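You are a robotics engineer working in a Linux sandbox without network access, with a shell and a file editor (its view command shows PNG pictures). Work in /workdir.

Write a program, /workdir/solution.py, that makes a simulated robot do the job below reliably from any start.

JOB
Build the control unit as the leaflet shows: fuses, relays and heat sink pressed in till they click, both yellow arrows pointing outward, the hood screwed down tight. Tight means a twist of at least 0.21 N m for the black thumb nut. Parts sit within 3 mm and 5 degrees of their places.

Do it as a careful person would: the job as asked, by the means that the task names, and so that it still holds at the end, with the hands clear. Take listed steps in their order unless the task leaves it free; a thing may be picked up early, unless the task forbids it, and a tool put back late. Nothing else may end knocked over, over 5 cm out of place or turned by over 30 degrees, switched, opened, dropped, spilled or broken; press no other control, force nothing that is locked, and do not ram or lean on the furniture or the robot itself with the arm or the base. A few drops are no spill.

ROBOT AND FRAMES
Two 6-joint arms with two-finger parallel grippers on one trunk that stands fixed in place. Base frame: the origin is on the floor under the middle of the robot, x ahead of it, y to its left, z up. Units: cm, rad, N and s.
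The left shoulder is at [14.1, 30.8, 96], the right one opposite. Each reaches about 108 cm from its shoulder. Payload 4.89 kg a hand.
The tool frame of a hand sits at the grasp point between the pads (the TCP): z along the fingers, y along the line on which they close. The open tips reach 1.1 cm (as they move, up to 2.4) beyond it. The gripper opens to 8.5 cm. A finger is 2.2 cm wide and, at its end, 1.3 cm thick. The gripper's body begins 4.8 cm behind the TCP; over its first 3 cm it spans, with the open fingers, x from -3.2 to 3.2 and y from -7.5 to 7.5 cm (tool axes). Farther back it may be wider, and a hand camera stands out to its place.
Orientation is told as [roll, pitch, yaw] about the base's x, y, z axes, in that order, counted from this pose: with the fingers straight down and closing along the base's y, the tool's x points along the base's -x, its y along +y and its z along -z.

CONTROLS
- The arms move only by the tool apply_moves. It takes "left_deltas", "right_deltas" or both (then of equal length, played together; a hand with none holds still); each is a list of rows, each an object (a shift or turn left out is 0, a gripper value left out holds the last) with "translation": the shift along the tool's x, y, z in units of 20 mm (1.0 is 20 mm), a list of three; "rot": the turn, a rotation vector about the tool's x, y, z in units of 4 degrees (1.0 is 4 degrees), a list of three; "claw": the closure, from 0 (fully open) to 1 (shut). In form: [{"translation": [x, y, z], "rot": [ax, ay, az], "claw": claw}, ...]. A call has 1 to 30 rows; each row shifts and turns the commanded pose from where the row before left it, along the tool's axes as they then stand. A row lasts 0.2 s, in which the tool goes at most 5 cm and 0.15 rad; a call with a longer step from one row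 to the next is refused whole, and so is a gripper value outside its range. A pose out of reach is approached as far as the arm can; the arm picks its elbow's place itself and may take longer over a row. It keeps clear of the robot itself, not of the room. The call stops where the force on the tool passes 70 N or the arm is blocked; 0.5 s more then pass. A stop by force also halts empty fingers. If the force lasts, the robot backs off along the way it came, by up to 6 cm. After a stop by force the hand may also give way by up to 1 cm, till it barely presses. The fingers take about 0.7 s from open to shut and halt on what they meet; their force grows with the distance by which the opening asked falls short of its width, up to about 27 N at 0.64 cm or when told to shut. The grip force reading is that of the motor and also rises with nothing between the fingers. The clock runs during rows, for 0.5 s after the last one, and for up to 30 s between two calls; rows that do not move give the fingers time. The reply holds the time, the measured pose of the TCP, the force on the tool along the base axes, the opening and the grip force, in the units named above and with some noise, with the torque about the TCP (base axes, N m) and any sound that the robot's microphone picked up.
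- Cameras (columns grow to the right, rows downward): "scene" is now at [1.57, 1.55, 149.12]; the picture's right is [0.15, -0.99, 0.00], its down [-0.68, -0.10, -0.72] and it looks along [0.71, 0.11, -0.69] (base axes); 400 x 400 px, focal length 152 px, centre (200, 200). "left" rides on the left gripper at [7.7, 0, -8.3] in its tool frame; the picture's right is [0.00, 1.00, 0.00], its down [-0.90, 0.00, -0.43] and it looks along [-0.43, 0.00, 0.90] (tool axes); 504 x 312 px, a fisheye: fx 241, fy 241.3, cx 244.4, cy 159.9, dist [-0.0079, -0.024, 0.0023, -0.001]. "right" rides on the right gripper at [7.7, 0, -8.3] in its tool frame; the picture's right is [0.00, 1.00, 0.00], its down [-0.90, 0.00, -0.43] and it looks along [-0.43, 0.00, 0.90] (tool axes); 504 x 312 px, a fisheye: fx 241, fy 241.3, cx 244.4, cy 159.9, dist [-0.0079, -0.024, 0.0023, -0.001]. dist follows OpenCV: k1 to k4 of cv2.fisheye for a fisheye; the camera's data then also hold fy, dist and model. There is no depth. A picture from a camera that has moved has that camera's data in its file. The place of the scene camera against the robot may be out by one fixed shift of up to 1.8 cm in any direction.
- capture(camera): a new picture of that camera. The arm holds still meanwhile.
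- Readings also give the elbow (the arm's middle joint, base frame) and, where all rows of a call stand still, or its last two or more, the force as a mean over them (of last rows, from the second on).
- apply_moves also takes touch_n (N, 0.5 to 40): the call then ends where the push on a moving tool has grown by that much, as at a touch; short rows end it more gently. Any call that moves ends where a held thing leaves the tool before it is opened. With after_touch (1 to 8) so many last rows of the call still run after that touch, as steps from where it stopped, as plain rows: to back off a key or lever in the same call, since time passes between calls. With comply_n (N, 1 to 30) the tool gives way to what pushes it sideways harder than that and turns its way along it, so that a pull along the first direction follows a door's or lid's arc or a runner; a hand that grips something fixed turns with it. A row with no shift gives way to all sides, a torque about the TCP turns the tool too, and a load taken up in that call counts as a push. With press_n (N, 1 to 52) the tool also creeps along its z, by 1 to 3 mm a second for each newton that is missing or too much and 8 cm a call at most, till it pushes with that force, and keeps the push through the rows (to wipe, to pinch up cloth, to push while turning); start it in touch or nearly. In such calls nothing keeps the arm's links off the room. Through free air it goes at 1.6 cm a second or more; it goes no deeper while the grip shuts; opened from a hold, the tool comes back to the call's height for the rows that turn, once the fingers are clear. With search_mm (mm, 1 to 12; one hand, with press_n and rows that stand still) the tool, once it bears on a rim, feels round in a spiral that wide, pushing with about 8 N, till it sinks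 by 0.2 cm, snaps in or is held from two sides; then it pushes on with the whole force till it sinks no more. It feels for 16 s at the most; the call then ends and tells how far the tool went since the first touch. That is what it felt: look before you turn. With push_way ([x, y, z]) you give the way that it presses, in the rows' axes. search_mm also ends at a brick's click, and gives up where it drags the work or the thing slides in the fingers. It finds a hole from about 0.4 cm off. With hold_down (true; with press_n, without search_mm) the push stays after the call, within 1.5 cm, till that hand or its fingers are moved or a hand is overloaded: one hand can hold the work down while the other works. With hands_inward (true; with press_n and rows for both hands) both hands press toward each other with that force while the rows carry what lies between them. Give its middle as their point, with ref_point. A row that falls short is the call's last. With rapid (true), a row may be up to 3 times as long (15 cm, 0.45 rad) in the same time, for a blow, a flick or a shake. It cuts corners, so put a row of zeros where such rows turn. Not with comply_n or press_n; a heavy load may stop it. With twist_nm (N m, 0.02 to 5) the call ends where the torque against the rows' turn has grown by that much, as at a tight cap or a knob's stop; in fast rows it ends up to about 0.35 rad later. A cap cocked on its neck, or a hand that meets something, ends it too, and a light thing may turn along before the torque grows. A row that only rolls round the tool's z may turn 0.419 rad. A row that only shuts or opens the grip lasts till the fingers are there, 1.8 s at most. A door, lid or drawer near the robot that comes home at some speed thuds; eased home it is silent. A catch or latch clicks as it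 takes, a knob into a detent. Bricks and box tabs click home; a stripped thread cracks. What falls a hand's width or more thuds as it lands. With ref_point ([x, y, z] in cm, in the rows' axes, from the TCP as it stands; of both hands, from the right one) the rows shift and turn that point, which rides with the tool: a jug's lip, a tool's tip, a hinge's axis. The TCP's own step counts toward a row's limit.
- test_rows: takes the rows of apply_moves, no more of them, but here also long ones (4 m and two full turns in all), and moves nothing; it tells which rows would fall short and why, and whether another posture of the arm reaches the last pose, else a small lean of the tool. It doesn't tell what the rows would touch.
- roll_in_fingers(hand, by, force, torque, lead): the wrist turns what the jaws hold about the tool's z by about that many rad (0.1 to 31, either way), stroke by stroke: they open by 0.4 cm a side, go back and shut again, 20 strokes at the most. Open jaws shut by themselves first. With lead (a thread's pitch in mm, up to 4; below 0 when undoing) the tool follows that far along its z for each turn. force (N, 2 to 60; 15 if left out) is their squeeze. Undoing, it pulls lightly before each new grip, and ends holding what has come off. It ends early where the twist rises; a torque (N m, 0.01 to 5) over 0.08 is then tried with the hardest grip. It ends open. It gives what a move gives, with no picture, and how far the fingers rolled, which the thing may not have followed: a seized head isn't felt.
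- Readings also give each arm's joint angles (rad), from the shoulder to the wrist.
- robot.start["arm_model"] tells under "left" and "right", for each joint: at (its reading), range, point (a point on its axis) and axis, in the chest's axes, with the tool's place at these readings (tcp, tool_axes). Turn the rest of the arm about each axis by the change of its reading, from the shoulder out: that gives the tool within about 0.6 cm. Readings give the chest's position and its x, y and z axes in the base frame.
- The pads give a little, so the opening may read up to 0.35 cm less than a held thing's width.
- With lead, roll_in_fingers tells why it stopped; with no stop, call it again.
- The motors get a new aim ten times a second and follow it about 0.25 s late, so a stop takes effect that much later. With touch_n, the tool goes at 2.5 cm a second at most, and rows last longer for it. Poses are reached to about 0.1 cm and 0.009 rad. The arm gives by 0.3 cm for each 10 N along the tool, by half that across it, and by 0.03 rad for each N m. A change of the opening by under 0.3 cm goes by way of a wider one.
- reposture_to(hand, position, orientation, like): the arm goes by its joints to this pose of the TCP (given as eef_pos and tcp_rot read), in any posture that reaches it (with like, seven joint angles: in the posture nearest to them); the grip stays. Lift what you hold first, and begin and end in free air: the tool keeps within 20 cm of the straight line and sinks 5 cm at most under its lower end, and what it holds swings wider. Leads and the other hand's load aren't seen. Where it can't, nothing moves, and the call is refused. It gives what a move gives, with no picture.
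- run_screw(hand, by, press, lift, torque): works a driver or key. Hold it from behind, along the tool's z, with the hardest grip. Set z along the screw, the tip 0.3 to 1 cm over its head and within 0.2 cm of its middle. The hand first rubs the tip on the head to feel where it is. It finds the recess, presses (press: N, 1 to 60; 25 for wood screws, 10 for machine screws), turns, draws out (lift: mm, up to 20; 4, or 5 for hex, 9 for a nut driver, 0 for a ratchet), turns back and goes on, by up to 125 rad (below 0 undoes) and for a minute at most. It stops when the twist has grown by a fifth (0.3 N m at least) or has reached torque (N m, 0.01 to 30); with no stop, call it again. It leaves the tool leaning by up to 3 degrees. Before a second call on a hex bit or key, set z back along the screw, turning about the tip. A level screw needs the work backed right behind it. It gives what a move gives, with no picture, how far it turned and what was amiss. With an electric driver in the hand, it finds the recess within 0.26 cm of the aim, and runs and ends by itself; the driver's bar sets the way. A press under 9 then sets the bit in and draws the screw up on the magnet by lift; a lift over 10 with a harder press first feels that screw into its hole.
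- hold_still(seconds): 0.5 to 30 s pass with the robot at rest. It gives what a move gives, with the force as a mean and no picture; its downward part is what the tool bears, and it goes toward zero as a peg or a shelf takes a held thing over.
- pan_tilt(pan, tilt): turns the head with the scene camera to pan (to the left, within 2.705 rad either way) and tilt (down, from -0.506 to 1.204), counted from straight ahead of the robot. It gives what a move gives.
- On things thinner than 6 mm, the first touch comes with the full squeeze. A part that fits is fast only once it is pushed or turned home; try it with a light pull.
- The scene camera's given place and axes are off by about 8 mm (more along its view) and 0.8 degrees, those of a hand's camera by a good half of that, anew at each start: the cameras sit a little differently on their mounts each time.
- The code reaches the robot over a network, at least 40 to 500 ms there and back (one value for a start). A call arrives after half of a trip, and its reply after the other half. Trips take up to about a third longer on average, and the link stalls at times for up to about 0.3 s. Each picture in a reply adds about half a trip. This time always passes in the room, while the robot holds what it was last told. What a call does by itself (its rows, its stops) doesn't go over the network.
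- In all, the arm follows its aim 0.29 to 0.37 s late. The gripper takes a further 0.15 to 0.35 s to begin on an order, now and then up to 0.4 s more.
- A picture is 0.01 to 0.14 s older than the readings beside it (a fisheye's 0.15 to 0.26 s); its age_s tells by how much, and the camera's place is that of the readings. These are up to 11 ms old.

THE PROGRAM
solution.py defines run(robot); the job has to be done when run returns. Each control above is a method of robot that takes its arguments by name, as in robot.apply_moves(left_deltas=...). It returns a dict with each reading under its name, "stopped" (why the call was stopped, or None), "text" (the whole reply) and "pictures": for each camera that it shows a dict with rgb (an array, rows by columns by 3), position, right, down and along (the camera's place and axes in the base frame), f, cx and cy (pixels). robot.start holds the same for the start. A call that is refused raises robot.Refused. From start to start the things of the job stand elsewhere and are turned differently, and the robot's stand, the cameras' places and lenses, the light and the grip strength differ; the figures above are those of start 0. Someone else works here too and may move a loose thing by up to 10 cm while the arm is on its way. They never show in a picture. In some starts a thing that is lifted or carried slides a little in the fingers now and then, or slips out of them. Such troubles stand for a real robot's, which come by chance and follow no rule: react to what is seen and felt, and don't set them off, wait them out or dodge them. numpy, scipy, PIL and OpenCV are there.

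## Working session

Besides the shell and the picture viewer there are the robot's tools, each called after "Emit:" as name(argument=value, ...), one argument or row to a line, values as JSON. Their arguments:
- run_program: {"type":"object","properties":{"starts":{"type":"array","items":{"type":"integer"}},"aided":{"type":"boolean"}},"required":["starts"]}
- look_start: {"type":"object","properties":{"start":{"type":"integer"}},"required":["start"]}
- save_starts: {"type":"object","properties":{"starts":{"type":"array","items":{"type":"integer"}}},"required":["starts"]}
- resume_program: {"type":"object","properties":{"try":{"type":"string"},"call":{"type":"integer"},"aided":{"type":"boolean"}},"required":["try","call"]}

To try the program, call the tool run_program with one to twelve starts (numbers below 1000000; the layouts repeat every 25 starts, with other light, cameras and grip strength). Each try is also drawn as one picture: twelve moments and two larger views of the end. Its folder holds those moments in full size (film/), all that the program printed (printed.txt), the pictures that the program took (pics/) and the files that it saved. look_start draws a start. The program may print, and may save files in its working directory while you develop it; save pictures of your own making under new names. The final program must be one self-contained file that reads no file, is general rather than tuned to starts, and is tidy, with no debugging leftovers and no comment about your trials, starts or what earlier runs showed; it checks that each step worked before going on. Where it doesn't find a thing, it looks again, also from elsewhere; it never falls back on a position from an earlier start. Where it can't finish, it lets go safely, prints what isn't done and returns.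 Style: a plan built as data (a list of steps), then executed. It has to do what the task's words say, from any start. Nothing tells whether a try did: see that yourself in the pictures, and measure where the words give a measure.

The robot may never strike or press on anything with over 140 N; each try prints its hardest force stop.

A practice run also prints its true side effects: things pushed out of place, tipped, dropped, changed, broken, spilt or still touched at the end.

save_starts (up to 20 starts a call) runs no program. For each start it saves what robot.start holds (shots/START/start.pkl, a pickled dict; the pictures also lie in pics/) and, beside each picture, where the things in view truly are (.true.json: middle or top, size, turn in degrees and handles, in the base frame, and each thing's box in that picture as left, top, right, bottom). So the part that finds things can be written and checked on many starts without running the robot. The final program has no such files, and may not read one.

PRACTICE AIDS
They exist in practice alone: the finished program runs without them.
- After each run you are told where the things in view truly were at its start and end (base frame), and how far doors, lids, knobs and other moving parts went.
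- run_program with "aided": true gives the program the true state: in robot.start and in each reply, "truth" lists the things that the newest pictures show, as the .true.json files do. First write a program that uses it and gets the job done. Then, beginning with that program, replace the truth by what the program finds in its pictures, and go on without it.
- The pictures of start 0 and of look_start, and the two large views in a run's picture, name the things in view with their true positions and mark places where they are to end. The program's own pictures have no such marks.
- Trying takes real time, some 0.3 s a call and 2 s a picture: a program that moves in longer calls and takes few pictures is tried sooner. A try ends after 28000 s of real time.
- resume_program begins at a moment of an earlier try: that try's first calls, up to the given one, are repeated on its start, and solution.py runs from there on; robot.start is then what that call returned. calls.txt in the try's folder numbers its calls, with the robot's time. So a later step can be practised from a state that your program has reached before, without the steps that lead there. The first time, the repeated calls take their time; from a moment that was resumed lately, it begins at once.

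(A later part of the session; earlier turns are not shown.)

```bash
cd /workdir; cat src/g_plan.py src/h_pilot.py src/i_scout.py
```

```text
# ---------------------------------------------------------------- the plan

# A kind of part, the thing that takes it, its pose there, and how it is made fast.
Step = collections.namedtuple("Step", "kind host seat finish")

PLAN = [
    *[Step("spacer", "chassis", flat(*place, PLATE_TOP), "set") for place in STUDS],
    Step("board", "chassis", flat(0, 0, PLATE_TOP + SPACER_HEIGHT), "set"),
    *[Step("fuse", "board", flat(*place, 1.11), "click") for place in FUSE_CLIPS],
    Step("sink", "board", flat(*SINK_SOCKET, BOARD_TOP), "click"),
    *[Step("relay", "board", flat(*place, BOARD_TOP), "click") for place in RELAY_SOCKETS],
    Step("inlet", "chassis", flat(*INLET_POCKET, PLATE_TOP), "set"),
    Step("fan", "chassis", flat(*FAN_POCKET, PLATE_TOP, np.pi), "set"),
    Step("hood", "chassis", flat(0, 0, PLATE_TOP), "set"),
    *[Step("nut", "hood", flat(*place, HOOD_TOP), "screw") for place in PILLARS],
]
STOCK = collections.Counter(["chassis", "rest"] + [step.kind for step in PLAN])

# The forces tried in turn to bring a part home, how near its seat it must then be, and the sideways steps tried if it sticks.
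Finish = collections.namedtuple("Finish", "pushes home probe")

FINISHES = {
    "set": Finish((7, 9), 0.35, 0.15),
    "click": Finish((9, 14, 19, 24), None, 0.15),
    "screw": Finish((6, 8), THREAD + 0.33, 0.22),
}
PROBES = [(0, 0), (1, 0), (-1, 0), (0, 0.8), (0, -0.8), (2, 0), (-2, 0)]

# Where the fingertips go in the part's frame, its widths along y and x (None: not to be gripped so),
# and how far above its seat it is clear of what guides it in.
Handling = collections.namedtuple("Handling", "tips widths entry")

HANDLING = {
    "spacer": Handling((0, 0, 0.35), (1.18, None), 2.17),
    "board": Handling((-0.6, 0, 1.1), (2.8, None), 0.97),
    "fuse": Handling((0, 0, -0.35), (1.0, None), 0.6),
    "sink": Handling((0, 0, 1.15), (2.2, 3.0), 0.46),
    "relay": Handling((0, 0, 1.35), (2.1, 2.8), 0.57),
    "inlet": Handling((0, 0, 1.5), (5.0, 2.0), 0.93),
    "fan": Handling((0, 0, 3.2), (5.0, 1.5), 1.09),
    "hood": Handling((0, 0, 7.5), (1.14, None), 1.65),
    "nut": Handling((0, 0, 0.8), (2.76, None), 1.41),
}

# The tool's pose in the part's frame, the width between the pads, and how far the fingers lean along the pads.
Grasp = collections.namedtuple("Grasp", "tool width lean")

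LEANS = (0, 0.2, -0.2, 0.35, -0.35, 0.5, -0.5, 0.65, -0.65, 0.78, -0.78)


def headroom(thing):
    """How far the hand must rise from its grasp for the fingertips to pass over the thing."""
    return thing.shape.extent[2] - HANDLING[thing.kind].tips[2] + 0.8


def symmetries(kind):
    return np.arange(0, 2 * np.pi - 0.01, PERIOD.get(kind, 2 * np.pi) or np.pi / 12)


def drawback(grasp):
    return 3 * np.arccos(np.clip(-grasp.tool[2, 2], -1, 1)) - abs(grasp.lean) + 0.1 * grasp.width


@functools.lru_cache(None)
def grasps(kind):
    """The ways to grip a part, the plainest first. Round bars may also be gripped from the side."""
    tips, widths, _ = HANDLING[kind]
    turns = symmetries(kind) if PERIOD.get(kind) == 0 else (0, np.pi)
    rolls = {"fuse": (0, 0.2, -0.2), "hood": (0, 0.2, -0.2, 0.4, -0.4, 0.6, -0.6)}.get(kind, (0,))
    bar = frame((0, 0, HANDLE_HEIGHT if kind == "hood" else 0))
    found = []
    for yaw, width in zip((0, np.pi / 2), widths):
        for angle, roll, lean in itertools.product(turns if width else (), rolls, LEANS[3:7] if kind == "fuse" else LEANS):
            corner = np.copysign(1.1, lean)           # the pad's lowest corner stays at the height of the tips
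            tool = (bar @ nudge((0, 0, 0, roll, 0, 0)) @ inv(bar) @ frame(tips, hand_axes(yaw + angle))
                    @ nudge((corner - 1.3 * lean, 0, 0, 0, -lean, 0)) @ frame((-corner, 0, -fingertip(width))))
            found.append(Grasp(tool, width, lean))
    return sorted(found, key=drawback)


# ---------------------------------------------------------------- getting about

HIGH = 112.0        # the TCP's height for moves before the bench is known
MARGIN = 1.8        # kept from all things while travelling


def viewpoint(target, distance, yaw, lean=(0, 0)):
    """The tool pose whose camera looks at target from this far."""
    camera = frame(rotation=hand_axes(yaw, lean)) @ CAMERA_MOUNT
    return frame(target - camera[:3, 2] * distance - camera[:3, 3], hand_axes(yaw, lean))


class Pilot:
    """Takes one hand at a time over the bench, clear of all that is known to be there."""

    def __init__(self, robot):
        self.robot = robot
        self.arms = [Arm(robot, side) for side in ("left", "right")]
        self.scene = None
        self.busy = None          # the arm that is over the bench

    def gap(self, arm, T):
        balls = arm.balls(T, arm.opening, arm.load is not None)
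        return min(self.scene.clearance(balls), (balls[:, 2] - balls[:, 3]).min() - self.scene.level)

    def usable(self, arm, T):
        return arm.spare_reach(T) > 0.7 and self.gap(arm, T) > MARGIN

    def passable(self, arm, start, goal, margin):
        return all(arm.spare_reach(T) > 0.1 and self.gap(arm, T) > margin for T in arm.between(start, goal, 1.5, 0.15))

    def clear_height(self, arm, T):
        """The least height, from that of T up, at which the hand is clear of everything."""
        heights = np.arange(T[2, 3], HIGH + 10, 0.75)
        return next((z for z in heights if self.gap(arm, arm.drawn_in(at_height(T, z))) > MARGIN), HIGH + 10)

    def route(self, arm, goal, step):
        """A clear way to goal, or None. A load is kept low."""
        start = arm.pose
        first, last = (min(1.0, self.gap(arm, T) - 0.15) for T in (start, goal))
        ends = [at_height(T, min(start[2, 3], goal[2, 3])) if arm.load else T for T in (start, goal)]
        if self.passable(arm, start, goal, MARGIN) and (not arm.load or abs(start[2, 3] - goal[2, 3]) < 2):
            return [goal]
        for pull in (0, 8, 18, 30):
            corners = [ends[0]] + [arm.drawn_in(T, pull) for T in ends if pull] + [ends[1]]
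            line = [ends[0]] + [T for leg in zip(corners, corners[1:]) for T in arm.between(*leg, step)]
            heights = [self.clear_height(arm, T) for T in line]
            heights[0], heights[-1] = max(heights[0], start[2, 3]), max(heights[-1], goal[2, 3])
            way = [arm.drawn_in(at_height(T, z)) for T, z in zip(line, maximum_filter1d(heights, 3))] + [goal]
            if all(self.passable(arm, *leg) for leg in zip([start] + way, way, [first] + [0.7] * (len(line) - 1) + [last])):
                return way
        return None

    def travel(self, arm, goal):
        if self.busy not in (None, arm):
            self.park(self.busy)
        self.busy = arm
        step = 1.6 if arm.load else 3.0
        way = self.route(arm, goal, step)
        if way is None:
            raise Trouble("there is no clear way for the %s hand" % arm.side)
        arm.go(*way, step=1.2 * step, rest=3)

    def park(self, arm):
        """Takes the hand aside, as far as the wall allows."""
        places = np.array([(40, 56, 108), (42, 36, 108)]) * (1, np.sign(arm.shoulder[1]), 1)
        self.busy = arm
        self.travel(arm, frame(places[int(self.scene.before_wall(places[0]) < 20)], hand_axes(0)))
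        self.busy = None

    def view_from(self, arm, poses):
        """A picture from the first of these tool poses that the hand can take, or None."""
        for T in itertools.islice((T for T in map(arm.drawn_in, poses) if self.usable(arm, T)), 2):
            try:
                self.travel(arm, T)
                if arm.opening < FULL_OPENING - 0.5:
                    arm.grip(FULL_OPENING)
                return arm.look()
            except Trouble as trouble:  #D
                log("view", trouble); brag("NOVIEW(%s)" % str(trouble)[:30])  #D
            except Trouble:  #F
                continue  #F
        return None

    def look_at(self, target, distance, swing=0.0, arms=None):
        """A picture of this place from about this far, or None where no hand gets there."""
        def poses(arm):
            return [viewpoint(target, distance + more, arm.outward(target) + swing + aside)
                    for more in (0, 3, 6, 10) for aside in (0, 0.7, -0.7, 1.4, -1.4)]

        def shortfall(arm):
            return max(arm.stretch(poses(arm)[0]) - arm.span, 0)

        hands = [arm for arm in arms or self.arms if arm.calibrated and shortfall(arm) < 14]
        views = (self.view_from(arm, poses(arm)) for arm in sorted(hands, key=lambda arm: shortfall(arm) - 4 * (arm is self.busy)))
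        return next(filter(None, views), None)


# ---------------------------------------------------------------- finding things

# From where the chassis is seen for the calibration: the hand's turn, its lean (outward, leftward) and the distance.
CALIBRATION = [(0, (0, 0), 42), (0, (0.1, 0.5), 25), (0, (0.1, -0.5), 25), (-1.5, (0, 0), 25),
               (0, (0.4, 0), 28), (1.5, (0, 0), 25), (2.6, (0, 0), 25)]


def viewing_distance(kind):
    return 17 + 1.5 * SHAPES[kind].extent[:2].max()


class Scout(Pilot):
    """Finds the bench and the things on it."""

    @property
    def fitter(self):
        """The arm that is nearest to the chassis."""
        return self.arms[0]

    def face_bench(self):
        picture, (pan, tilt) = self.robot.start["pictures"]["scene"], self.robot.start["head pan, tilt"]
        for swing in (0, 0.4, -0.4, 0.9, -0.9):
            if swing:
                self.robot.pan_tilt(pan=pan + swing, tilt=tilt)
                picture = self.robot.capture(camera="scene")["pictures"]["scene"]
            bench = find_bench(picture)
            if bench is not None:
                return Scene(*bench)
        raise Trouble("the bench is not in sight")

    def overview(self, inward, swing):
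        """Pictures from high above, in a row along the bench."""
        scene, views = self.scene, []
        for along in np.array([-0.3, -0.1, 0.1, 0.3]) * scene.size[0]:
            place = put(scene.bench, (along, inward - scene.size[1] / 2, HIGH - scene.bench[2, 3]))
            T = frame(place, hand_axes(heading(scene.bench) + np.pi / 2 + swing))
            views.append(self.view_from(min(self.arms, key=lambda arm: arm.stretch(T) - 8 * (arm is self.busy)), [T]))
        return list(filter(None, views))

    def find_chassis(self):
        """Measures the bench and finds the large things on it."""
        scene = self.scene
        tag("survey")  #D
        for inward, swing in ((15, 0.0), (22, 0.5), (8, -0.5)):
            views = self.overview(inward, swing)
            if views:
                scene.measure_bench(views)
                if not scene.all("leaflet"):
                    scene.find_leaflet(views)
                scene.notice(views)
            if scene.all("chassis") and scene.all("leaflet"):
                break
        if not scene.all("chassis"):
            raise Trouble("the chassis is not in sight")
        return scene.all("chassis")[0]

    def survey(self):
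        """Finds the bench and the chassis, calibrates the cameras and takes stock of the parts."""
        self.scene = self.face_bench()
        for arm in self.arms:
            arm.go(at_height(arm.pose, HIGH), rest=0)
        self.park(self.arms[1])
        self.busy = self.arms[0]
        chassis = self.find_chassis()
        chassis.fitted = True
        self.arms.sort(key=lambda arm: arm.stretch(frame(chassis.place, DOWN)))
        if not any(self.calibrate(self.fitter, chassis) for _ in range(2)):
            raise Trouble("the pictures of the chassis do not agree")
        self.calibrate(self.arms[1], chassis)
        audit(self, "calibrated")  #D
        self.search(STOCK, chassis.place, 25)
        audit(self, "survey")  #D

    def calibrate(self, arm, chassis):
        """Finds how the camera sits on its mount, from pictures of the chassis taken all round it; tells whether they agree."""
        scene, outward, start = self.scene, arm.outward(chassis.place), chassis.pose
        tag("calibrate")  #D
        views = [self.view_from(arm, [viewpoint(chassis.place, distance + more, outward + swing, turn((0, 0, outward))[:2, :2] @ lean)
                                      for more in (0, 4, 8)]) for swing, lean, distance in CALIBRATION]
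        views, others = list(filter(None, views)), scene.near(chassis, 30)
        if len(views) < 3:
            return False
        spread = [0.6] * 3 + [0.01] * 3 + ([1.5, 1.5, 0.5, 0.05] if arm is self.fitter else [0.3, 0.3, 0, 0.01])
        x = solve(chassis.shape, views, lambda x, view: (start @ flat(*x[6:]), view.given @ nudge(x[:6])),
                  spread, others, (12, 10, 8, 6, 4, 3, 2, 1.5))
        arm.lens, pose = nudge(x[:6]), start @ flat(*x[6:])
        arm.calibrated = match(chassis.shape, pose, views, others) > 0.35
        log("calibration", arm.side, x, match(chassis.shape, pose, views, others), len(views))  #D
        if arm.calibrated:
            if arm is self.fitter:
                scene.set_level(pose[2, 3])
                chassis.pose = pose
            scene.notice(views)
        return arm.calibrated

    def search(self, kinds, centre, distance, swing=0.0, arms=None):
        """Looks closely at the mat, outward from centre, till all things of these kinds are known."""
        scene, target = self.scene, centre
        tag("search")  #D
        spots = scene.spots()
        while len(spots) and any(scene.lacks(kind) for kind in kinds):
            spot = spots[(np.linalg.norm(spots - centre, axis=1) + 0.7 * np.linalg.norm(spots - target, axis=1)).argmin()]
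            apart = np.linalg.norm(spots - spot, axis=1)
            target = spots[apart < 11].mean(0)
            view = self.look_at(target, distance, swing, arms)
            spots = spots[apart > 6]
            if view:
                scene.notice([view])
                spots = spots[~scene.shown(spots, view, distance + 4)]

    def find(self, kind, near):
        """A loose thing of this kind that a close look has just confirmed; of several, the one nearest to this place."""
        scene, distance = self.scene, viewing_distance(kind)
        searches = [(0.0, None), (1.3, self.arms[1:]), (-1.3, self.arms[:1])]
        for _ in range(8):
            if scene.lacks(kind) and searches:
                self.search([kind], scene.last_seen.get(kind, near), distance + 5, *searches.pop(0))
            if scene.loose(kind):
                thing = min(scene.surest(kind), key=lambda thing: np.linalg.norm(thing.place - near))
                tag("hover " + kind)  #D
                scene.notice(list(filter(None, [self.look_at(thing.place, distance)])))
                audit(self, "hover")  #D
                if thing in scene.things:
                    return thing
        raise Trouble("no %s is in sight" % kind)
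```

```bash
cd /workdir; cat src/j_builder.py dev.py build.py
```

```text
# ---------------------------------------------------------------- building

class Builder(Scout):
    """Carries out the steps of the plan."""

    def seat_of(self, step):
        return self.scene.all(step.host)[0].pose @ step.seat

    def above_seat(self, arm, step):
        return arm.load_pose[2, 3] - self.seat_of(step)[2, 3]

    # ------------------------------------------------------------ choosing a grasp

    def comfort(self, arm, thing, pose, grasp, slack):
        """How well the hand, open by slack, fits round the thing at this pose; below zero where it does not."""
        T = pose @ grasp.tool
        if min(arm.spare_reach(T), arm.spare_reach(raised(T, 4))) < 0.5:
            return -10
        balls = arm.balls(T, grasp.width + slack)
        own = (thing.shape.distance(put(inv(pose), balls[:, :3])) - balls[:, 3]).min()
        large = balls[balls[:, 3] > 1]
        gap = min(self.scene.clearance(balls, [thing]), (large[:, 2] - large[:, 3]).min() - self.scene.level - 1, 10 * own + 0.5)
        return gap + 0.1 if gap < -0.1 else min(gap + 0.1, 0.9) + 0.03 * (np.pi - abs(arm.roll(T)))

    def best_turn(self, arm, thing, step, grasp):
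        """Of the turns in which the thing fits its seat, the best for the hand: (comfort, turn)."""
        seat = self.seat_of(step)
        return max((self.comfort(arm, thing, seat @ flat(0, 0, 0, angle), grasp, 0.4), angle) for angle in symmetries(thing.kind))

    def best_grasp(self, arm, thing, step=None, pose=None, slack=1.2):
        """The arm's best grasp of the thing, or None. Given a step, it must also serve to fit the thing."""
        best, placing = (-np.inf, None), None
        for grasp in grasps(thing.kind):
            if 2 - drawback(grasp) < best[0] or (step and grasp.lean and thing.kind not in ("hood", "fuse")):
                continue
            picking = self.comfort(arm, thing, thing.pose if pose is None else pose, grasp, slack)
            if picking > 0:
                if placing is None or thing.period:
                    placing = self.best_turn(arm, thing, step, grasp)[0] if step else 1
                if placing > 0 and picking + placing - drawback(grasp) > best[0]:
                    best = picking + placing - drawback(grasp), grasp
        return best[1]

    # ------------------------------------------------------------ picking up and putting down

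    def take(self, step):
        """Picks up a part for this step. One that cannot go straight to its seat is first put within easy reach."""
        hands = [arm for arm in self.arms if arm.calibrated]
        near = self.seat_of(step)[:3, 3]
        for _ in range(3):
            thing = self.find(step.kind, near)
            ways = [(arm, step) for arm in (hands if step.kind == "hood" else hands[:1])] + [(arm, None) for arm in hands]
            for arm, purpose in ways:
                grasp = self.best_grasp(arm, thing, purpose)
                if grasp:
                    break
            else:
                raise Trouble("the %s is out of reach" % step.kind)
            self.pick(arm, thing, grasp)
            if purpose:
                return arm
            self.put_down(arm, step)
            near = thing.place
        raise Trouble("the %s cannot be gripped so that it goes in" % step.kind)

    def pick(self, arm, thing, grasp):
        scene = self.scene
        log('grasp', arm.side, grasp.width, np.arccos(np.clip(-grasp.tool[2, 2], -1, 1)), arm.roll(thing.pose @ grasp.tool))  #D
        arm.grip(grasp.width + 1.6)
        self.travel(arm, raised(thing.pose @ grasp.tool, headroom(thing)))
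        tag("close " + thing.kind)  #D
        pose, quality = scene.track(thing, [arm.look()], 0.4, 0.05)
        log("close look", quality, pose_error(thing.pose, pose), versus(thing.kind, pose))  #D
        if quality < 0.75 * SIGNS[thing.kind].match:
            raise Trouble("the %s is not where it was" % thing.kind)
        thing.pose, goal = pose, pose @ grasp.tool
        arm.correct(arm.pose, at_height(goal, arm.pose[2, 3]))
        if arm.move(at_height(arm.pose, goal[2, 3]), step=0.5, touch_n=5):
            brag("touch%.2f" % (arm.pose[2, 3] - goal[2, 3]))  #D
            if arm.pose[2, 3] > goal[2, 3] + 0.25:
                raise Trouble("the fingers met something above the %s" % thing.kind)
            arm.go(raised(arm.pose, 0.12))
        arm.grip(0)
        log("gripped", arm.opening, arm.force, pose_error(arm.pose, goal))  #D
        if abs(arm.opening + 0.15 - grasp.width) > 0.35:
            raise Trouble("the fingers did not close on the %s" % thing.kind)
        along_pads = put(inv(goal), arm.pose[:3, 3]) * (1, 0, 1)
        arm.load, arm.hold, arm.width = thing, inv(grasp.tool @ frame(along_pads)), grasp.width
        scene.things.remove(thing)
        arm.go(raised(arm.pose, MARGIN + 0.3), step=1.0)
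        tag("held " + thing.kind)  #D
        self.check_hold(arm, arm.look())

    def check_hold(self, arm, view):
        """Notices where the load has slid down in the fingers."""
        thing = arm.load
        if not arm.holding:
            raise Trouble("the %s has slipped out" % thing.kind)
        thing.pose = arm.load_pose
        keep(hold=arm.hold, kind=thing.kind, lens=arm.lens)  #D
        drops = np.arange(-0.6, 1.31, 0.05)
        qualities = np.array([match(thing.shape, raised(thing.pose, -drop), [view]) for drop in drops])
        drop, gain = drops[qualities.argmax()], qualities.max() - qualities[np.abs(drops) < 0.16].max()
        log("hold", arm.opening, qualities.max(), drop, gain, versus(thing.kind, thing.pose, view.tool))  #D
        if gain > 0.12:
            brag("SLID%.2f" % drop)  #D
            thing.pose = raised(thing.pose, -drop)
            arm.hold = inv(arm.pose) @ thing.pose

    def free_spot(self, arm, step):
        """The nearest pose on the mat where arm can leave its load, if possible so that the fitting hand can take it on."""
        thing, scene, grasp = arm.load, self.scene, Grasp(inv(arm.hold), arm.width, 0)
        (x, y, _), yaw = arm.load_pose[:3, 3], heading(arm.load_pose)
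        shifts = [(0, 0)] + [reach * unit(angle) for reach in range(2, 50, 2) for angle in np.linspace(0, 2 * np.pi, 6 + 2 * reach)[1:]]
        spots = sorted((np.hypot(*shift) + 8 * abs(swing), *shift, swing) for shift in shifts for swing in (0, 0.5, -0.5, 1.1, -1.1))
        for handy, (_, dx, dy, swing) in itertools.product((True, False), spots):
            pose = flat(x + dx, y + dy, scene.level - thing.shape.bottom, yaw + swing)
            if handy and self.fitter.stretch(frame(put(pose, HANDLING[thing.kind].tips) + (0, 0, 10), DOWN)) > self.fitter.span - 1.5:
                continue
            balls = np.c_[put(pose, thing.shape.balls[:, :3]), thing.shape.balls[:, 3]]
            if (scene.inside_bench(balls[:, :3]).min() > 4 and scene.clearance(balls) > 2.5 and self.comfort(arm, thing, pose, grasp, 2) > 0.6
                    and (not handy or self.best_grasp(self.fitter, thing, step, pose, 3))):
                return pose
        raise Trouble("there is no room to put the %s down" % thing.kind)

    def put_down(self, arm, step):
        spot = self.free_spot(arm, step)
        log("spot", spot[:3, 3], heading(spot)); brag("down")  #D
        self.travel(arm, raised(spot, MARGIN + 0.3) @ inv(arm.hold))
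        arm.move(raised(spot, -1.0) @ inv(arm.hold), step=0.3, touch_n=4)
        log("down", pose_error(arm.load_pose, spot))  #D
        self.release(arm, spot, 1.6)

    def release(self, arm, pose, slack):
        """Opens the fingers by slack and lifts them off the load, which now has this pose."""
        thing, arm.load = arm.load, None
        thing.pose = pose
        self.scene.things.append(thing)
        arm.grip(arm.width + slack)
        arm.go(raised(arm.pose, headroom(thing) + 0.7), step=1.0, rest=0)

    # ------------------------------------------------------------ fitting

    def follow_unit(self, step, view):
        """Measures where the unit stands now, by the thing that takes this step's part or by the hood over it."""
        scene = self.scene
        host = ([hood for hood in scene.all("hood") if hood.fitted] + scene.all(step.host))[0]
        others = [thing for thing in scene.near(host) if thing.fitted]
        others += [arm.load for arm in self.arms if arm.load and arm.load.kind != "hood"]
        best, wanted = (host.pose, 0.0), 0.2 if step.kind == "hood" else 0.35
        for reach, swing in ((0.3, 0.01), (1.2, 0.12), (10, 0.3)):
            best = max(best, scene.track(host, [view], reach, swing, others), key=lambda result: result[1])
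            log("host", reach, best[1], pose_error(host.pose, best[0]), versus(host.kind, best[0]))  #D
            if best[1] > wanted:
                scene.shift_unit(best[0] @ inv(host.pose))
                return
            brag("WIDE")  #D
        raise Trouble("the %s is not where it was" % host.kind)

    def align(self, arm, step, angle):
        """Brings the load straight over its seat, by pictures that show both."""
        for _ in range(4):
            view = arm.look()
            self.check_hold(arm, view)
            self.follow_unit(step, view)
            goal = at_height(self.seat_of(step), arm.load_pose[2, 3]) @ flat(0, 0, 0, angle)
            log("align", pose_error(arm.load_pose, goal))  #D
            if np.linalg.norm(goal - arm.load_pose) > 2:
                raise Trouble("the unit has been moved")
            if not arm.correct(arm.load_pose, goal):
                break

    def push_home(self, arm, step):
        """Lowers the load and pushes it; tells whether it is home."""
        finish, arm.sounds = FINISHES[step.finish], ""

        def home():
            return "snap" in arm.sounds if finish.home is None else self.above_seat(arm, step) < finish.home

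        arm.move(raised(arm.pose, -self.above_seat(arm, step) - 0.4), step=0.2, touch_n=4)
        log("lowered", self.above_seat(arm, step), arm.force, brief(arm.reply))  #D
        brag("t%.2f" % self.above_seat(arm, step))  #D
        for force in finish.pushes:
            if not home():
                arm.press(force)
                log("pressed", force, self.above_seat(arm, step), arm.force, brief(arm.reply))  #D
                brag("p%.2f" % self.above_seat(arm, step))  #D
        return home()

    def screw_down(self, arm):
        """Turns the nut down its stud till the twist shows that it is tight. One that jams is taken off again."""
        start, rolled, whole = arm.pose[2, 3], 0.0, 2 * np.pi * THREAD / PITCH
        while rolled < 1.6 * whole:
            angle, stop = arm.screw(10.4)
            rolled += angle
            log("rolled", rolled, arm.force, stop, brief(arm.reply))  #D
            if stop:
                break
            arm.go(at_height(arm.pose, start - THREAD * min(rolled / whole, 1)))
        brag("r%.1f" % rolled)  #D
        tight = "twist" in (stop or "")
        if tight and rolled > 0.8 * whole:
            return
        while tight and rolled > -2 * np.pi:
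            arm.screw(-10.4)
            rolled -= 10.4
        arm.grip(0)
        raise Trouble("the nut does not run down its stud")

    def fit(self, arm, step):
        thing, entry = arm.load, HANDLING[step.kind].entry
        angle = self.best_turn(arm, thing, step, Grasp(inv(arm.hold), arm.width, 0))[1]
        tag("seat " + thing.kind)  #D
        goal = self.seat_of(step) @ flat(0, 0, 0, angle) @ inv(arm.hold)
        lift = next((lift for lift in entry + 0.7 + np.arange(12) if self.gap(arm, raised(goal, lift)) > 0.2), entry + 0.7)
        self.travel(arm, raised(goal, lift))
        self.align(arm, step, angle)
        if lift > entry + 1:
            arm.go(raised(arm.pose, entry + 0.7 - self.above_seat(arm, step)), step=0.5, touch_n=6, rest=3)
            self.align(arm, step, angle)
        height = arm.pose[2, 3]
        for offset in np.array(PROBES) * FINISHES[step.finish].probe:
            if offset.any():
                brag("probe")  #D
                arm.go(at_height(arm.pose, height), step=0.5, touch_n=10, rest=3)
                self.align(arm, step, angle)
                arm.go(arm.pose @ frame((*offset, 0)), step=0.5, rest=3)
            if self.push_home(arm, step):
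                break
        else:
            raise Trouble("the %s does not go in" % thing.kind)
        if step.finish == "screw":
            self.screw_down(arm)
        thing.fitted = True
        self.release(arm, self.seat_of(step) @ flat(0, 0, 0, angle), 0.4)
        return thing

    def inspect(self, arm, step, thing):
        """Checks that the part sits in its seat, the right way round, now that the hand has left it."""
        self.travel(arm, arm.drawn_in(raised(arm.pose, 5)))
        arm.grip(FULL_OPENING)
        tag("done " + thing.kind)  #D
        for swing in (None, 1.2, -1.2):
            view = arm.look() if swing is None else self.look_at(thing.place, viewing_distance(thing.kind), swing, [arm])
            if view is None:
                continue
            self.follow_unit(step, view)
            others = self.scene.near(thing)
            keep(pose=thing.pose, kind=thing.kind, lens=arm.lens)  #D
            pose = refine(thing.shape, thing.pose, [view], (0.05, 0.05, 0.4, 0.05, 0.05, 0.02), others)
            log("done", match(thing.shape, pose, [view], others), pose_error(thing.pose, pose), versus(thing.kind, thing.pose), arm.sounds)  #D
            if thing.kind in ARROWED and arrow_way(view, thing) < 0:
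                thing.pose = thing.pose @ flat(0, 0, 0, np.pi)
                break
            if match(thing.shape, pose, [view], others) > 0.6 * SIGNS[thing.kind].match and abs(pose[2, 3] - thing.place[2]) < 0.45:
                return
            brag("RELOOK")  #D
        thing.fitted = False
        raise Trouble("the %s does not sit right" % thing.kind)

    # ------------------------------------------------------------ whole steps

    def free_hand(self, step):
        """After trouble: puts down what the busy hand still holds, and lifts it clear."""
        arm = self.busy
        if arm is None:
            return
        arm.play([{}, {}])
        if arm.holding:
            if arm.move(raised(arm.pose, HANDLING[arm.load.kind].entry + 1), step=0.5, touch_n=10):
                self.release(arm, arm.load_pose, 0.4)
            else:
                self.put_down(arm, step)
            return
        if arm.load:
            after_slip(self, arm, arm.load)  #D
            self.scene.last_seen[arm.load.kind], arm.load = arm.load_pose[:3, 3], None
        arm.grip(arm.opening + 1)
        arm.move(arm.drawn_in(raised(arm.pose, 6)), step=1.0, touch_n=10)

    def carry_out(self, step):
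        """Does one step; after trouble it begins again, with a fresh look at the part."""
        for tries_left in range(6)[::-1]:
            try:
                self.free_hand(step) if tries_left < 5 else None
                arm = self.take(step)
                self.inspect(arm, step, self.fit(arm, step))
                return
            except (Trouble, self.robot.Refused) as trouble:
                log("TROUBLE", trouble); brag("TROUBLE(%s)" % str(trouble)[:50])  #D
                if not tries_left:
                    raise

    def withdraw(self, step):
        """Leaves the bench with empty hands."""
        for _ in range(3):
            try:
                if self.busy and self.busy.load:
                    self.free_hand(step)
                if self.busy:
                    self.park(self.busy)
            except (Trouble, self.robot.Refused) as trouble:
                print("While withdrawing: %s." % trouble)


def run(robot):
    builder, todo = Builder(robot), list(PLAN)
    try:
        builder.survey()
        while todo:
            if checkpoint(builder, len(PLAN) - len(todo)): todo.pop(0); continue  #D
            builder.carry_out(todo[0])
            todo.pop(0)
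    except (Trouble, robot.Refused) as trouble:
        print("Stopped: %s." % trouble)
    builder.withdraw(todo[0] if todo else None)
    print("Not fitted: %s." % ", ".join(step.kind for step in todo) if todo else "The control unit is built.")


# ================= development logging (not part of the final program)
import pickle as _pk, time as _time, traceback as _tb, base64 as _b64, zlib as _zl
np.set_printoptions(precision=3, suppress=True, linewidth=220)
LOG = []; SEEN = {}; STATES = {}
FILL = False
STOP_AT = 99
ALLSPOTS = False
NAMES = {'board':'control board','spacer':'white spacer','fan':'cooling fan','inlet':'mains inlet','hood':'clear hood','fuse':'cartridge fuse','relay':'plug-in relay','sink':'heat sink','nut':'black thumb nut','rest':'fuse rest','chassis':'steel chassis','leaflet':'leaflet'}
KIND = {v: k for k, v in NAMES.items()}
def truthing(t):
    k = KIND.get(t['name'])
    if not k: return None
    T = flat(*t['centre'][:2], t['centre'][2] if k == 'fuse' else t['foot_top_z'][0], np.radians(t['yaw']) + (np.pi if k == 'fan' else 0))
    if k == 'leaflet': T = T @ flat(0, -9.65, 0)
    u = Thing(k, T); u.tilt = t.get('tilt', 0); return u
def _fmt(a):
    if isinstance(a, (float, np.floating)): return '%.3f' % a
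    return str(a)
def log(*a):
    t = ' '.join(map(_fmt, a)).replace("the force on the tool changed by as much as was asked; the commanded pose now lies on the row's line, as far along as the tool got", 'TOUCH')
    for side in ('left', 'right'): t = t.replace(side + '_wrist_torque', 'tq').replace(side + '_gripper_width', 'w').replace(side + '_finger_force', 'ff').replace(side + '_mean force', 'mf').replace(' (%s hand)' % side, '')
    LINES.append('[%d %.0fs %s] %s' % (SPY.n, SPY.last.get('clock', 0), SPY.tag, t))
LINES = []; BRAG = []; ONLY = None
def brag(t): BRAG.append(t)
def keep(**k): LOG[-1].setdefault('kept', {}).update(k)
def after_slip(builder, arm, lost):
    log('slipped', arm.load_pose[:3, 3]); FELL.append((lost.kind, arm.load_pose[:3, 3], builder))
FELL = []
def fell_report():
    kind, place, builder = FELL[-1]
    c = [t for t in SPY.truth or [] if KIND.get(t['name']) == kind and np.linalg.norm(t['centre'][:2] - place[:2]) < 14 and not any(k.kind == kind and np.linalg.norm(k.place[:2] - t['centre'][:2]) < 1 for k in builder.scene.things)]
    if c:
        t = min(c, key=lambda t: np.linalg.norm(t['centre'] - place)); FELL.pop()
        local = put(inv(builder.scene.all('chassis')[0].pose), t['centre'])
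        log('fell', t, place, local); brag('fell %s tilt %s' % (local.round(1), t.get('tilt')))
def tag(t): SPY.tag = t
def brief(reply):
    plain = ('clock', 'eef_pos', 'tcp_rot', 'wrist_force', 'joint', 'elbow', 'chest', 'head pan', 'truth')
    other = 'right_' if SPY.side == 'left' else 'left_'
    return ' | '.join(l for l in reply['text'].split('\n') if not any(p in l.split(':')[0] for p in plain) and not l.startswith(other) and not l.startswith('stopped in row'))
def versus(kind, pose, tool=None):
    c = [u for u in map(truthing, SPY.truth or []) if u and u.kind == kind]
    if not c: return ''
    u = min(c, key=lambda u: np.linalg.norm(u.place - pose[:3, 3]))
    return 'truth-est %s yaw %.1f tilt %s' % (((u.place - pose[:3, 3]) @ (np.eye(3) if tool is None else tool[:3, :3])).round(2), np.degrees(wrap(heading(u.pose) - heading(pose), u.period or 1e-9)), u.tilt)
def audit(builder, what):
    scene = builder.scene
    T = [u for u in map(truthing, SEEN.values()) if u and u.kind != 'leaflet']
    if what != 'calibrated': SEEN.clear()
    out = []; used = set()
    for u in T:
        c = [t for t in scene.things if t.kind == u.kind and np.linalg.norm(t.place[:2] - u.place[:2]) < 2.5]
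        if c:
            t = min(c, key=lambda t: np.linalg.norm(t.place - u.place)); used.add(t); d = np.linalg.norm(t.place[:2] - u.place[:2]); a = np.degrees(wrap(heading(u.pose) - heading(t.pose), u.period or 1e-9))
            if what in ('survey', 'calibrated') or d > 0.6 or abs(a) > 6: out.append('%s %.1f/%.0f' % (u.kind, d, a))
        else:
            out.append('**MISSED %s %s' % (u.kind, u.place.round(1)))
            if what == 'survey': brag('missed-' + u.kind)
            if FILL and what == 'survey': scene.things.append(u)
    if T and what in ('survey', 'calibrated'): out += ['**EXTRA %s %s' % (t.kind, t.place.round(1)) for t in scene.things if t not in used and t.kind != 'leaflet']
    counts = collections.Counter(t.kind for t in scene.things)
    if out or not T: log(what, '; '.join(out), dict(counts) if what != 'hover' or not T else '')
class Done(BaseException): pass
def checkpoint(builder, number):
    if ONLY and PLAN[number].kind not in ONLY: return True
    STATES[number] = dict(call=SPY.n, level=builder.scene.level, bench=builder.scene.bench, size=builder.scene.size, lens=[a.lens for a in sorted(builder.arms, key=lambda a: a.side)], things=[(t.kind, t.pose, t.fitted) for t in builder.scene.things])
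    LINES.append('======== step %d %s cpu %.0f' % (number, PLAN[number].kind, _time.process_time())); brag('|' + PLAN[number].kind[:3])
    SEEN.clear()
    if number >= STOP_AT: raise Done()
class Spy:
    def __init__(s, robot):
        s._r = robot; s.start = robot.start; s.Refused = robot.Refused; s.last = robot.start; s.n = 0; s.pics = 0; s.tag = ''; s.calls = []; s.truth = None; s.side = 'left'
    def __getattr__(s, name):
        f = getattr(s._r, name)
        def call(**kw):
            r = f(**kw); s.n += 1
            if name == 'capture':
                s.pics += 1
                p = r['pictures'][kw['camera']]
                LOG.append(dict(n=s.n, tag=s.tag, hand=kw['camera'], pic={k: v for k, v in p.items() if k != 'rgb'}, truth=r.get('truth'),
                                last={k: v for k, v in s.last.items() if k not in ('pictures', 'arm_model', 'truth')}))
                s.truth = r.get('truth')
                if FELL: fell_report()
                for t in s.truth or []: SEEN[(t['name'], round(t['centre'][0]), round(t['centre'][1]))] = t
            else:
                s.last = r; s.side = kw.get('hand') or ('left' if 'left_deltas' in kw else 'right')
                s.calls.append(dict(n=s.n, tag=s.tag, name=name, kw={k: (len(v) if 'deltas' in k else v) for k, v in kw.items()}, r={k: v for k, v in r.items() if k not in ('pictures', 'truth')}))
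                extra = [k for k in r if 'sound' in k or 'heard' in k]
                if extra: log('SOUND', {k: r[k] for k in extra}); brag(str(r[extra[0]]))
            return r
        return call
_run = run
def run(robot):
    global SPY
    SPY = Spy(robot); t0 = _time.time(); c0 = _time.process_time()
    try:
        _run(SPY)
    except Done:
        pass
    except Exception:
        LINES.append(_tb.format_exc()); brag('CRASH ' + _tb.format_exc()[-300:])
    finally:
        _pk.dump(dict(log=LOG, calls=SPY.calls, states=STATES, start={k: v for k, v in SPY.start.items() if k not in ('pictures', 'truth')}), open('log.pkl', 'wb'))
        open('dev.txt', 'w').write('\n'.join(LINES) + '\n'); print(' '.join(BRAG))
        print('real %.0f s, cpu %.0f s, calls %d, pictures %d, clock %s' % (_time.time() - t0, _time.process_time() - c0, SPY.n, SPY.pics, SPY.last.get('clock')))
"""python build.py [final] [fill] [stop=N] [only=hood,nut] [extra=file]"""
import sys,glob,pickle,zlib,base64,re
o=dict((a.split('=')+[True])[:2] for a in sys.argv[1:])
s=''.join(open(f).read() for f in sorted(glob.glob('/workdir/src/*.py')))
if o.get('final'):
    s=''.join(l for l in s.splitlines(True) if not l.rstrip().endswith('#D'))
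else:
    s=''.join(l for l in s.splitlines(True) if not l.rstrip().endswith('#F'))
    if o.get('extra'): s+='\n'+open(o['extra']).read()
    d=open('/workdir/dev.py').read()
    if o.get('fill'): d=d.replace('FILL = False','FILL = True')
    if o.get('allspots'): d=d.replace('ALLSPOTS = False','ALLSPOTS = True')
    if o.get('stop'): d=d.replace('STOP_AT = 99','STOP_AT = '+o['stop'])
    if o.get('only'): d=d.replace('ONLY = None','ONLY = %r'%o['only'].split(','))
    s+=d
s=s.replace('  #F\n','\n')
compile(s,'solution.py','exec')
open('/workdir/solution.py','w').write(s); print(len(s.splitlines()),'lines')
```

```bash
cd /workdir; ls runs; ls runs/019_start133 | head; cat tl.py dl.py show.py; grep -n -E "slipped|fell|TROUBLE" runs/019_start{126,133,135,107,101}/dev.txt | cut -c1-420 | head -40
```

```text
002_start1
004_start1
005_start1
006_start6
007_start1
008_start6
009_start2
009_start7
010_start17
011_start17
012_start17
012_start2
012_start30
012_start5
013_start1
014_start100
014_start101
014_start102
014_start103
014_start104
014_start105
014_start106
014_start107
014_start108
014_start109
014_start110
014_start111
015_start13
015_start4
016_start13
016_start4
017_start112
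017_start113
017_start114
017_start115
017_start116
017_start117
017_start118
017_start119
017_start120
017_start121
017_start122
017_start123
018_start123
018_start125
018_start126
018_start127
018_start128
018_start129
018_start130
018_start131
018_start132
018_start133
018_start134
018_start135
019_start101
019_start107
019_start114
019_start123
019_start125
019_start126
019_start127
019_start128
019_start130
019_start133
019_start135
019_start136
calls.txt
dev.txt
film
film.png
log.pkl
pics
printed.txt
solution.py
import os,glob,pickle,json,sys,time
for f in sorted(glob.glob('/workdir/src/*.py')): exec(compile(open(f).read(),f,'exec'))
from dl import load,m
np.set_printoptions(precision=3,suppress=True,linewidth=200)
class FakeArm:
    def __init__(s,lens=None): s.lens=np.eye(4) if lens is None else nudge(np.array(lens)); s.opening=8.5; s.calibrated=lens is not None
def mkview(l,arms):
    a=arms[l['hand']]; a.opening=l['last'][l['hand']+'_gripper_width']; v=View(a,l['pic']); v.log=l; return v
NAMES={'board':'control board','spacer':'white spacer','fan':'cooling fan','inlet':'mains inlet','hood':'clear hood','fuse':'cartridge fuse','relay':'plug-in relay','sink':'heat sink','nut':'black thumb nut','rest':'fuse rest','chassis':'steel chassis','leaflet':'leaflet'}
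KIND={v:k for k,v in NAMES.items()}
def truthing(t):
    k=KIND.get(t['name'])
    if not k: return None
    T=flat(*t['centre'][:2],t['centre'][2] if k=='fuse' else t['foot_top_z'][0],np.radians(t['yaw']))
    if k=='leaflet': T=T@flat(0,-9.65,0)
    return Thing(k,T)
def draw(view,things,size=None,S=500,others=(),at=None):
    uvs=[visible_edges(t.shape,t.pose,view,[o for o in others if o is not t])[1] for t in things]; uv=np.vstack(uvs+[np.zeros((0,2))])
    if at is not None: c=np.array(at); h=size
    elif len(uv): c=(uv.min(0)+uv.max(0))/2; h=size or (np.ptp(uv,axis=0).max()/2+8)
    else: c=view.centre; h=160
    f=S/(2*h); M=np.array([[f,0,S/2-f*c[0]],[0,f,S/2-f*c[1]]])
    im=cv2.warpAffine(view.data['rgb'],M,(S,S),flags=cv2.INTER_CUBIC)
    for k,uv in enumerate(uvs):
        for a in uv@M[:,:2].T+M[:,2]: cv2.circle(im,tuple(map(int,np.round(a))),1,[(255,0,0),(0,255,255),(255,0,255)][k%3],-1)
    return im

def report(scene,truth):
    T=[t for t in map(truthing,truth) if t]; used=set(); out=[]
    for t in scene.things:
        c=[(np.linalg.norm(t.place[:2]-u.place[:2]),i) for i,u in enumerate(T) if u.kind==t.kind]
        d,i=min(c) if c else (99,0)
        if d<2.5:
            used.add(i); out.append('%s %.1f/%.0f e%.1f'%(t.kind,d,np.degrees(wrap(heading(t.pose)-heading(T[i].pose)+(np.pi if t.kind=='fan' else 0),t.period or 1e-9)),t.evidence))
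        else: out.append('**FALSE %s %s e%.2f'%(t.kind,t.place.round(1),t.evidence))
    out+=['**MISSED %s %s'%(u.kind,u.place.round(1)) for i,u in enumerate(T) if i not in used]
    return '; '.join(out)
def alltruth(L):
    seen={}
    for l in L:
        for t in l['truth'] or []: seen[(t['name'],round(t['centre'][0]),round(t['centre'][1]))]=t
    return list(seen.values())
ALLSPOTS=False
def log(*a): pass
def tag(*a): pass
def brag(*a): pass
def keep(**a): pass
class FakeRobot:
    def __init__(s,n): s.start=pickle.load(open(f'/workdir/shots/{n}/start.pkl','rb'))
def layout(n):
    seen={}
    for f in glob.glob(f'/workdir/shots/{n}/**/*.true.json',recursive=True):
        d=json.load(open(f)); d=d if isinstance(d,list) else d.get('things',d.get('truth'))
        for t in d: seen[(t['name'],tuple(t['centre']))]=t
    out=[u for u in map(truthing,seen.values()) if u]
    for u in out:
        if u.kind=='fan': u.pose=u.pose@flat(0,0,0,np.pi)
    return out
def fake_builder(n):
    b=Builder(FakeRobot(n)); b.scene=sc=Scene(*find_bench(b.robot.start['pictures']['scene']))
    sc.things=layout(n)
    if not sc.all('chassis'): sc.things.append(Thing('chassis',flat(74.7,26,74,-np.pi/2) if n not in (14,21) else flat(73.3,-38.4,74,-np.pi/4)))
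    ch=sc.all('chassis')[0]; ch.fitted=True
    if not sc.all('leaflet'): sc.things.append(Thing('leaflet',ch.pose@flat(8,31.5,0)))
    b.arms.sort(key=lambda a:a.stretch(frame(ch.place,DOWN)))
    return b
def truthing(t):
    k=KIND.get(t['name'])
    if not k: return None
    T=flat(*t['centre'][:2],t['centre'][2] if k=='fuse' else t['foot_top_z'][0],np.radians(t['yaw'])+(np.pi if k=='fan' else 0))
    if k=='leaflet': T=T@flat(0,-9.65,0)
    u=Thing(k,T); u.tilt=t.get('tilt',0); return u
def setup(run):
    """scene with true loose things at the start, arms with calibrated lenses, log"""
    d=load(run); st=d['states'][min(d['states'])]; last=d['states'][max(d['states'])]
    arms={s:FakeArm() for s in ('left','right')}
    for s,L in zip(('left','right'),last['lens']): arms[s].lens=L; arms[s].calibrated=not np.allclose(L,np.eye(4))
    sc=Scene(st['bench'],st['size']); sc.level=st['level']
    return d,st,arms,sc
import pickle,glob,cv2,numpy as np,os
def load(run):
    if not os.path.isdir(run): run=glob.glob('/workdir/runs/'+run+'*')[0]
    d=pickle.load(open(run+'/log.pkl','rb'))
    fs=[f for f in sorted(glob.glob(run+'/pics/*.png'),key=lambda f:int(os.path.basename(f).split('_')[0])) if not os.path.basename(f).startswith('000')]
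    for l,f in zip(d['log'],fs):
        assert l['hand'] in os.path.basename(f),(f,l['hand'])
        l['pic']['rgb']=np.ascontiguousarray(cv2.imread(f)[...,::-1]); l['file']=f
    return d
def m(ims,out,cols=3):
    ims=list(ims)
    while len(ims)%cols: ims.append(ims[0]*0)
    cv2.imwrite(out,np.vstack([np.hstack(ims[i:i+cols]) for i in range(0,len(ims),cols)])[...,::-1])
"""python show.py RUN n1 n2 ... : zoomed pictures by call number"""
import sys
from dl import *
d=load(sys.argv[1]); o=dict(a.split('=') for a in sys.argv[2:] if '=' in a); ns=[int(a) for a in sys.argv[2:] if '=' not in a]
h=int(o.get('h',110)); S=int(o.get('s',480)); cy=int(o.get('cy',175)); cx=int(o.get('cx',246))
ims=[]
for n in ns:
    l=min(d['log'],key=lambda l:abs(l['n']-n)); f=S/(2*h)
    im=cv2.warpAffine(l['pic']['rgb'],np.array([[f,0,S/2-f*cx],[0,f,S/2-f*cy]]),(S,S),flags=cv2.INTER_CUBIC)
    cv2.putText(im,'%d %s'%(l['n'],l['tag']),(4,16),0,0.55,(255,0,0),2); ims.append(im)
m(ims,o.get('out','/tmp/a.png'),int(o.get('cols',4)))
runs/019_start126/dev.txt:10:[77 199s seat spacer] TROUBLE the spacer has slipped out
runs/019_start126/dev.txt:11:[78 200s seat spacer] slipped [68.805 25.163 82.687]
runs/019_start126/dev.txt:12:[83 211s search] fell {'name': 'white spacer', 'centre': [67.1, 19.1, 74.6], 'size': [1.2, 1.2, 1.2], 'yaw': -152.0, 'tilt': 90, 'foot_top_z': [73.8, 75.3]} [68.805 25.163 82.687] [ 1.922 -7.562  0.548]
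runs/019_start133/dev.txt:8:[70 169s close spacer] TROUBLE the spacer is not where it was
runs/019_start133/dev.txt:41:[129 277s seat spacer] TROUBLE the spacer has slipped out
runs/019_start133/dev.txt:42:[130 278s seat spacer] slipped [78.724 24.929 80.842]
runs/019_start133/dev.txt:43:[135 290s search] fell {'name': 'white spacer', 'centre': [76.8, 30.8, 75.3], 'size': [1.2, 1.2, 1.2], 'yaw': 17.0, 'tilt': 90, 'foot_top_z': [74.5, 76.0]} [78.724 24.929 80.842] [0.263 2.008 1.29 ]
runs/019_start133/dev.txt:60:[344 745s search] TROUBLE no spacer is in sight
runs/019_start133/dev.txt:61:[485 1044s search] TROUBLE no spacer is in sight
runs/019_start133/dev.txt:62:[620 1306s search] TROUBLE no spacer is in sight
runs/019_start133/dev.txt:63:[761 1580s search] TROUBLE no spacer is in sight
runs/019_start133/dev.txt:64:[898 1861s search] TROUBLE no spacer is in sight
runs/019_start133/dev.txt:65:[1035 2140s search] TROUBLE no spacer is in sight
runs/019_start135/dev.txt:27:[99 207s seat spacer] TROUBLE the spacer has slipped out
runs/019_start135/dev.txt:28:[100 208s seat spacer] slipped [ 74.663 -45.127  78.643]
runs/019_start135/dev.txt:29:[105 218s search] fell {'name': 'white spacer', 'centre': [75.5, -39.9, 75.3], 'size': [1.2, 1.2, 1.2], 'yaw': -180.0, 'tilt': 0, 'foot_top_z': [74.7, 75.9]} [ 74.663 -45.127  78.643] [2.665 0.463 1.206]
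runs/019_start135/dev.txt:65:[471 910s search] TROUBLE no spacer is in sight
runs/019_start135/dev.txt:66:[618 1198s search] TROUBLE no spacer is in sight
runs/019_start135/dev.txt:67:[759 1470s search] TROUBLE no spacer is in sight
runs/019_start135/dev.txt:68:[896 1741s search] TROUBLE no spacer is in sight
runs/019_start135/dev.txt:69:[1043 2024s search] TROUBLE no spacer is in sight
runs/019_start135/dev.txt:70:[1184 2300s search] TROUBLE no spacer is in sight
runs/019_start107/dev.txt:53:[133 285s seat spacer] TROUBLE the spacer has slipped out
runs/019_start107/dev.txt:54:[134 286s seat spacer] slipped [78.844 15.11  80.516]
runs/019_start107/dev.txt:55:[139 296s search] fell {'name': 'white spacer', 'centre': [77.8, 16.2, 75.3], 'size': [1.2, 1.2, 1.2], 'yaw': -71.0, 'tilt': 0, 'foot_top_z': [74.7, 75.9]} [78.844 15.11  80.516] [4.8   3.107 1.313]
runs/019_start107/dev.txt:79:[337 700s search] TROUBLE no spacer is in sight
runs/019_start107/dev.txt:81:[450 961s hover spacer] TROUBLE no spacer is in sight
runs/019_start107/dev.txt:83:[549 1163s hover spacer] TROUBLE no spacer is in sight
runs/019_start107/dev.txt:85:[644 1343s hover spacer] TROUBLE no spacer is in sight
runs/019_start107/dev.txt:88:[705 1478s hover spacer] TROUBLE no spacer is in sight
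runs/019_start107/dev.txt:91:[770 1622s hover spacer] TROUBLE no spacer is in sight
runs/019_start101/dev.txt:207:[335 653s seat hood] TROUBLE the hood has slipped out
runs/019_start101/dev.txt:208:[336 654s seat hood] slipped [94.469 -1.056 76.14 ]
runs/019_start101/dev.txt:209:[341 665s search] fell {'name': 'clear hood', 'centre': [98.3, -5.3, 78.7], 'size': [22.6, 12.6, 9.4], 'yaw': 67.0, 'tilt': 0, 'foot_top_z': [74.0, 83.4], 'handles': [[98.3, -5.3, 82.6]]} [94.469 -1.056 76.14 ] [26.26  23.789  4.671]
runs/019_start101/dev.txt:215:[354 699s seat hood] TROUBLE the hood has slipped out
runs/019_start101/dev.txt:216:[355 700s seat hood] slipped [92.233  5.98  82.088]
runs/019_start101/dev.txt:217:[360 710s search] fell {'name': 'clear hood', 'centre': [95.0, 0.6, 78.7], 'size': [22.6, 12.6, 9.4], 'yaw': 35.0, 'tilt': 0, 'foot_top_z': [74.0, 83.4], 'handles': [[95.0, 0.6, 82.6]]} [92.233  5.98  82.088] [20.368 20.476  4.671]
```

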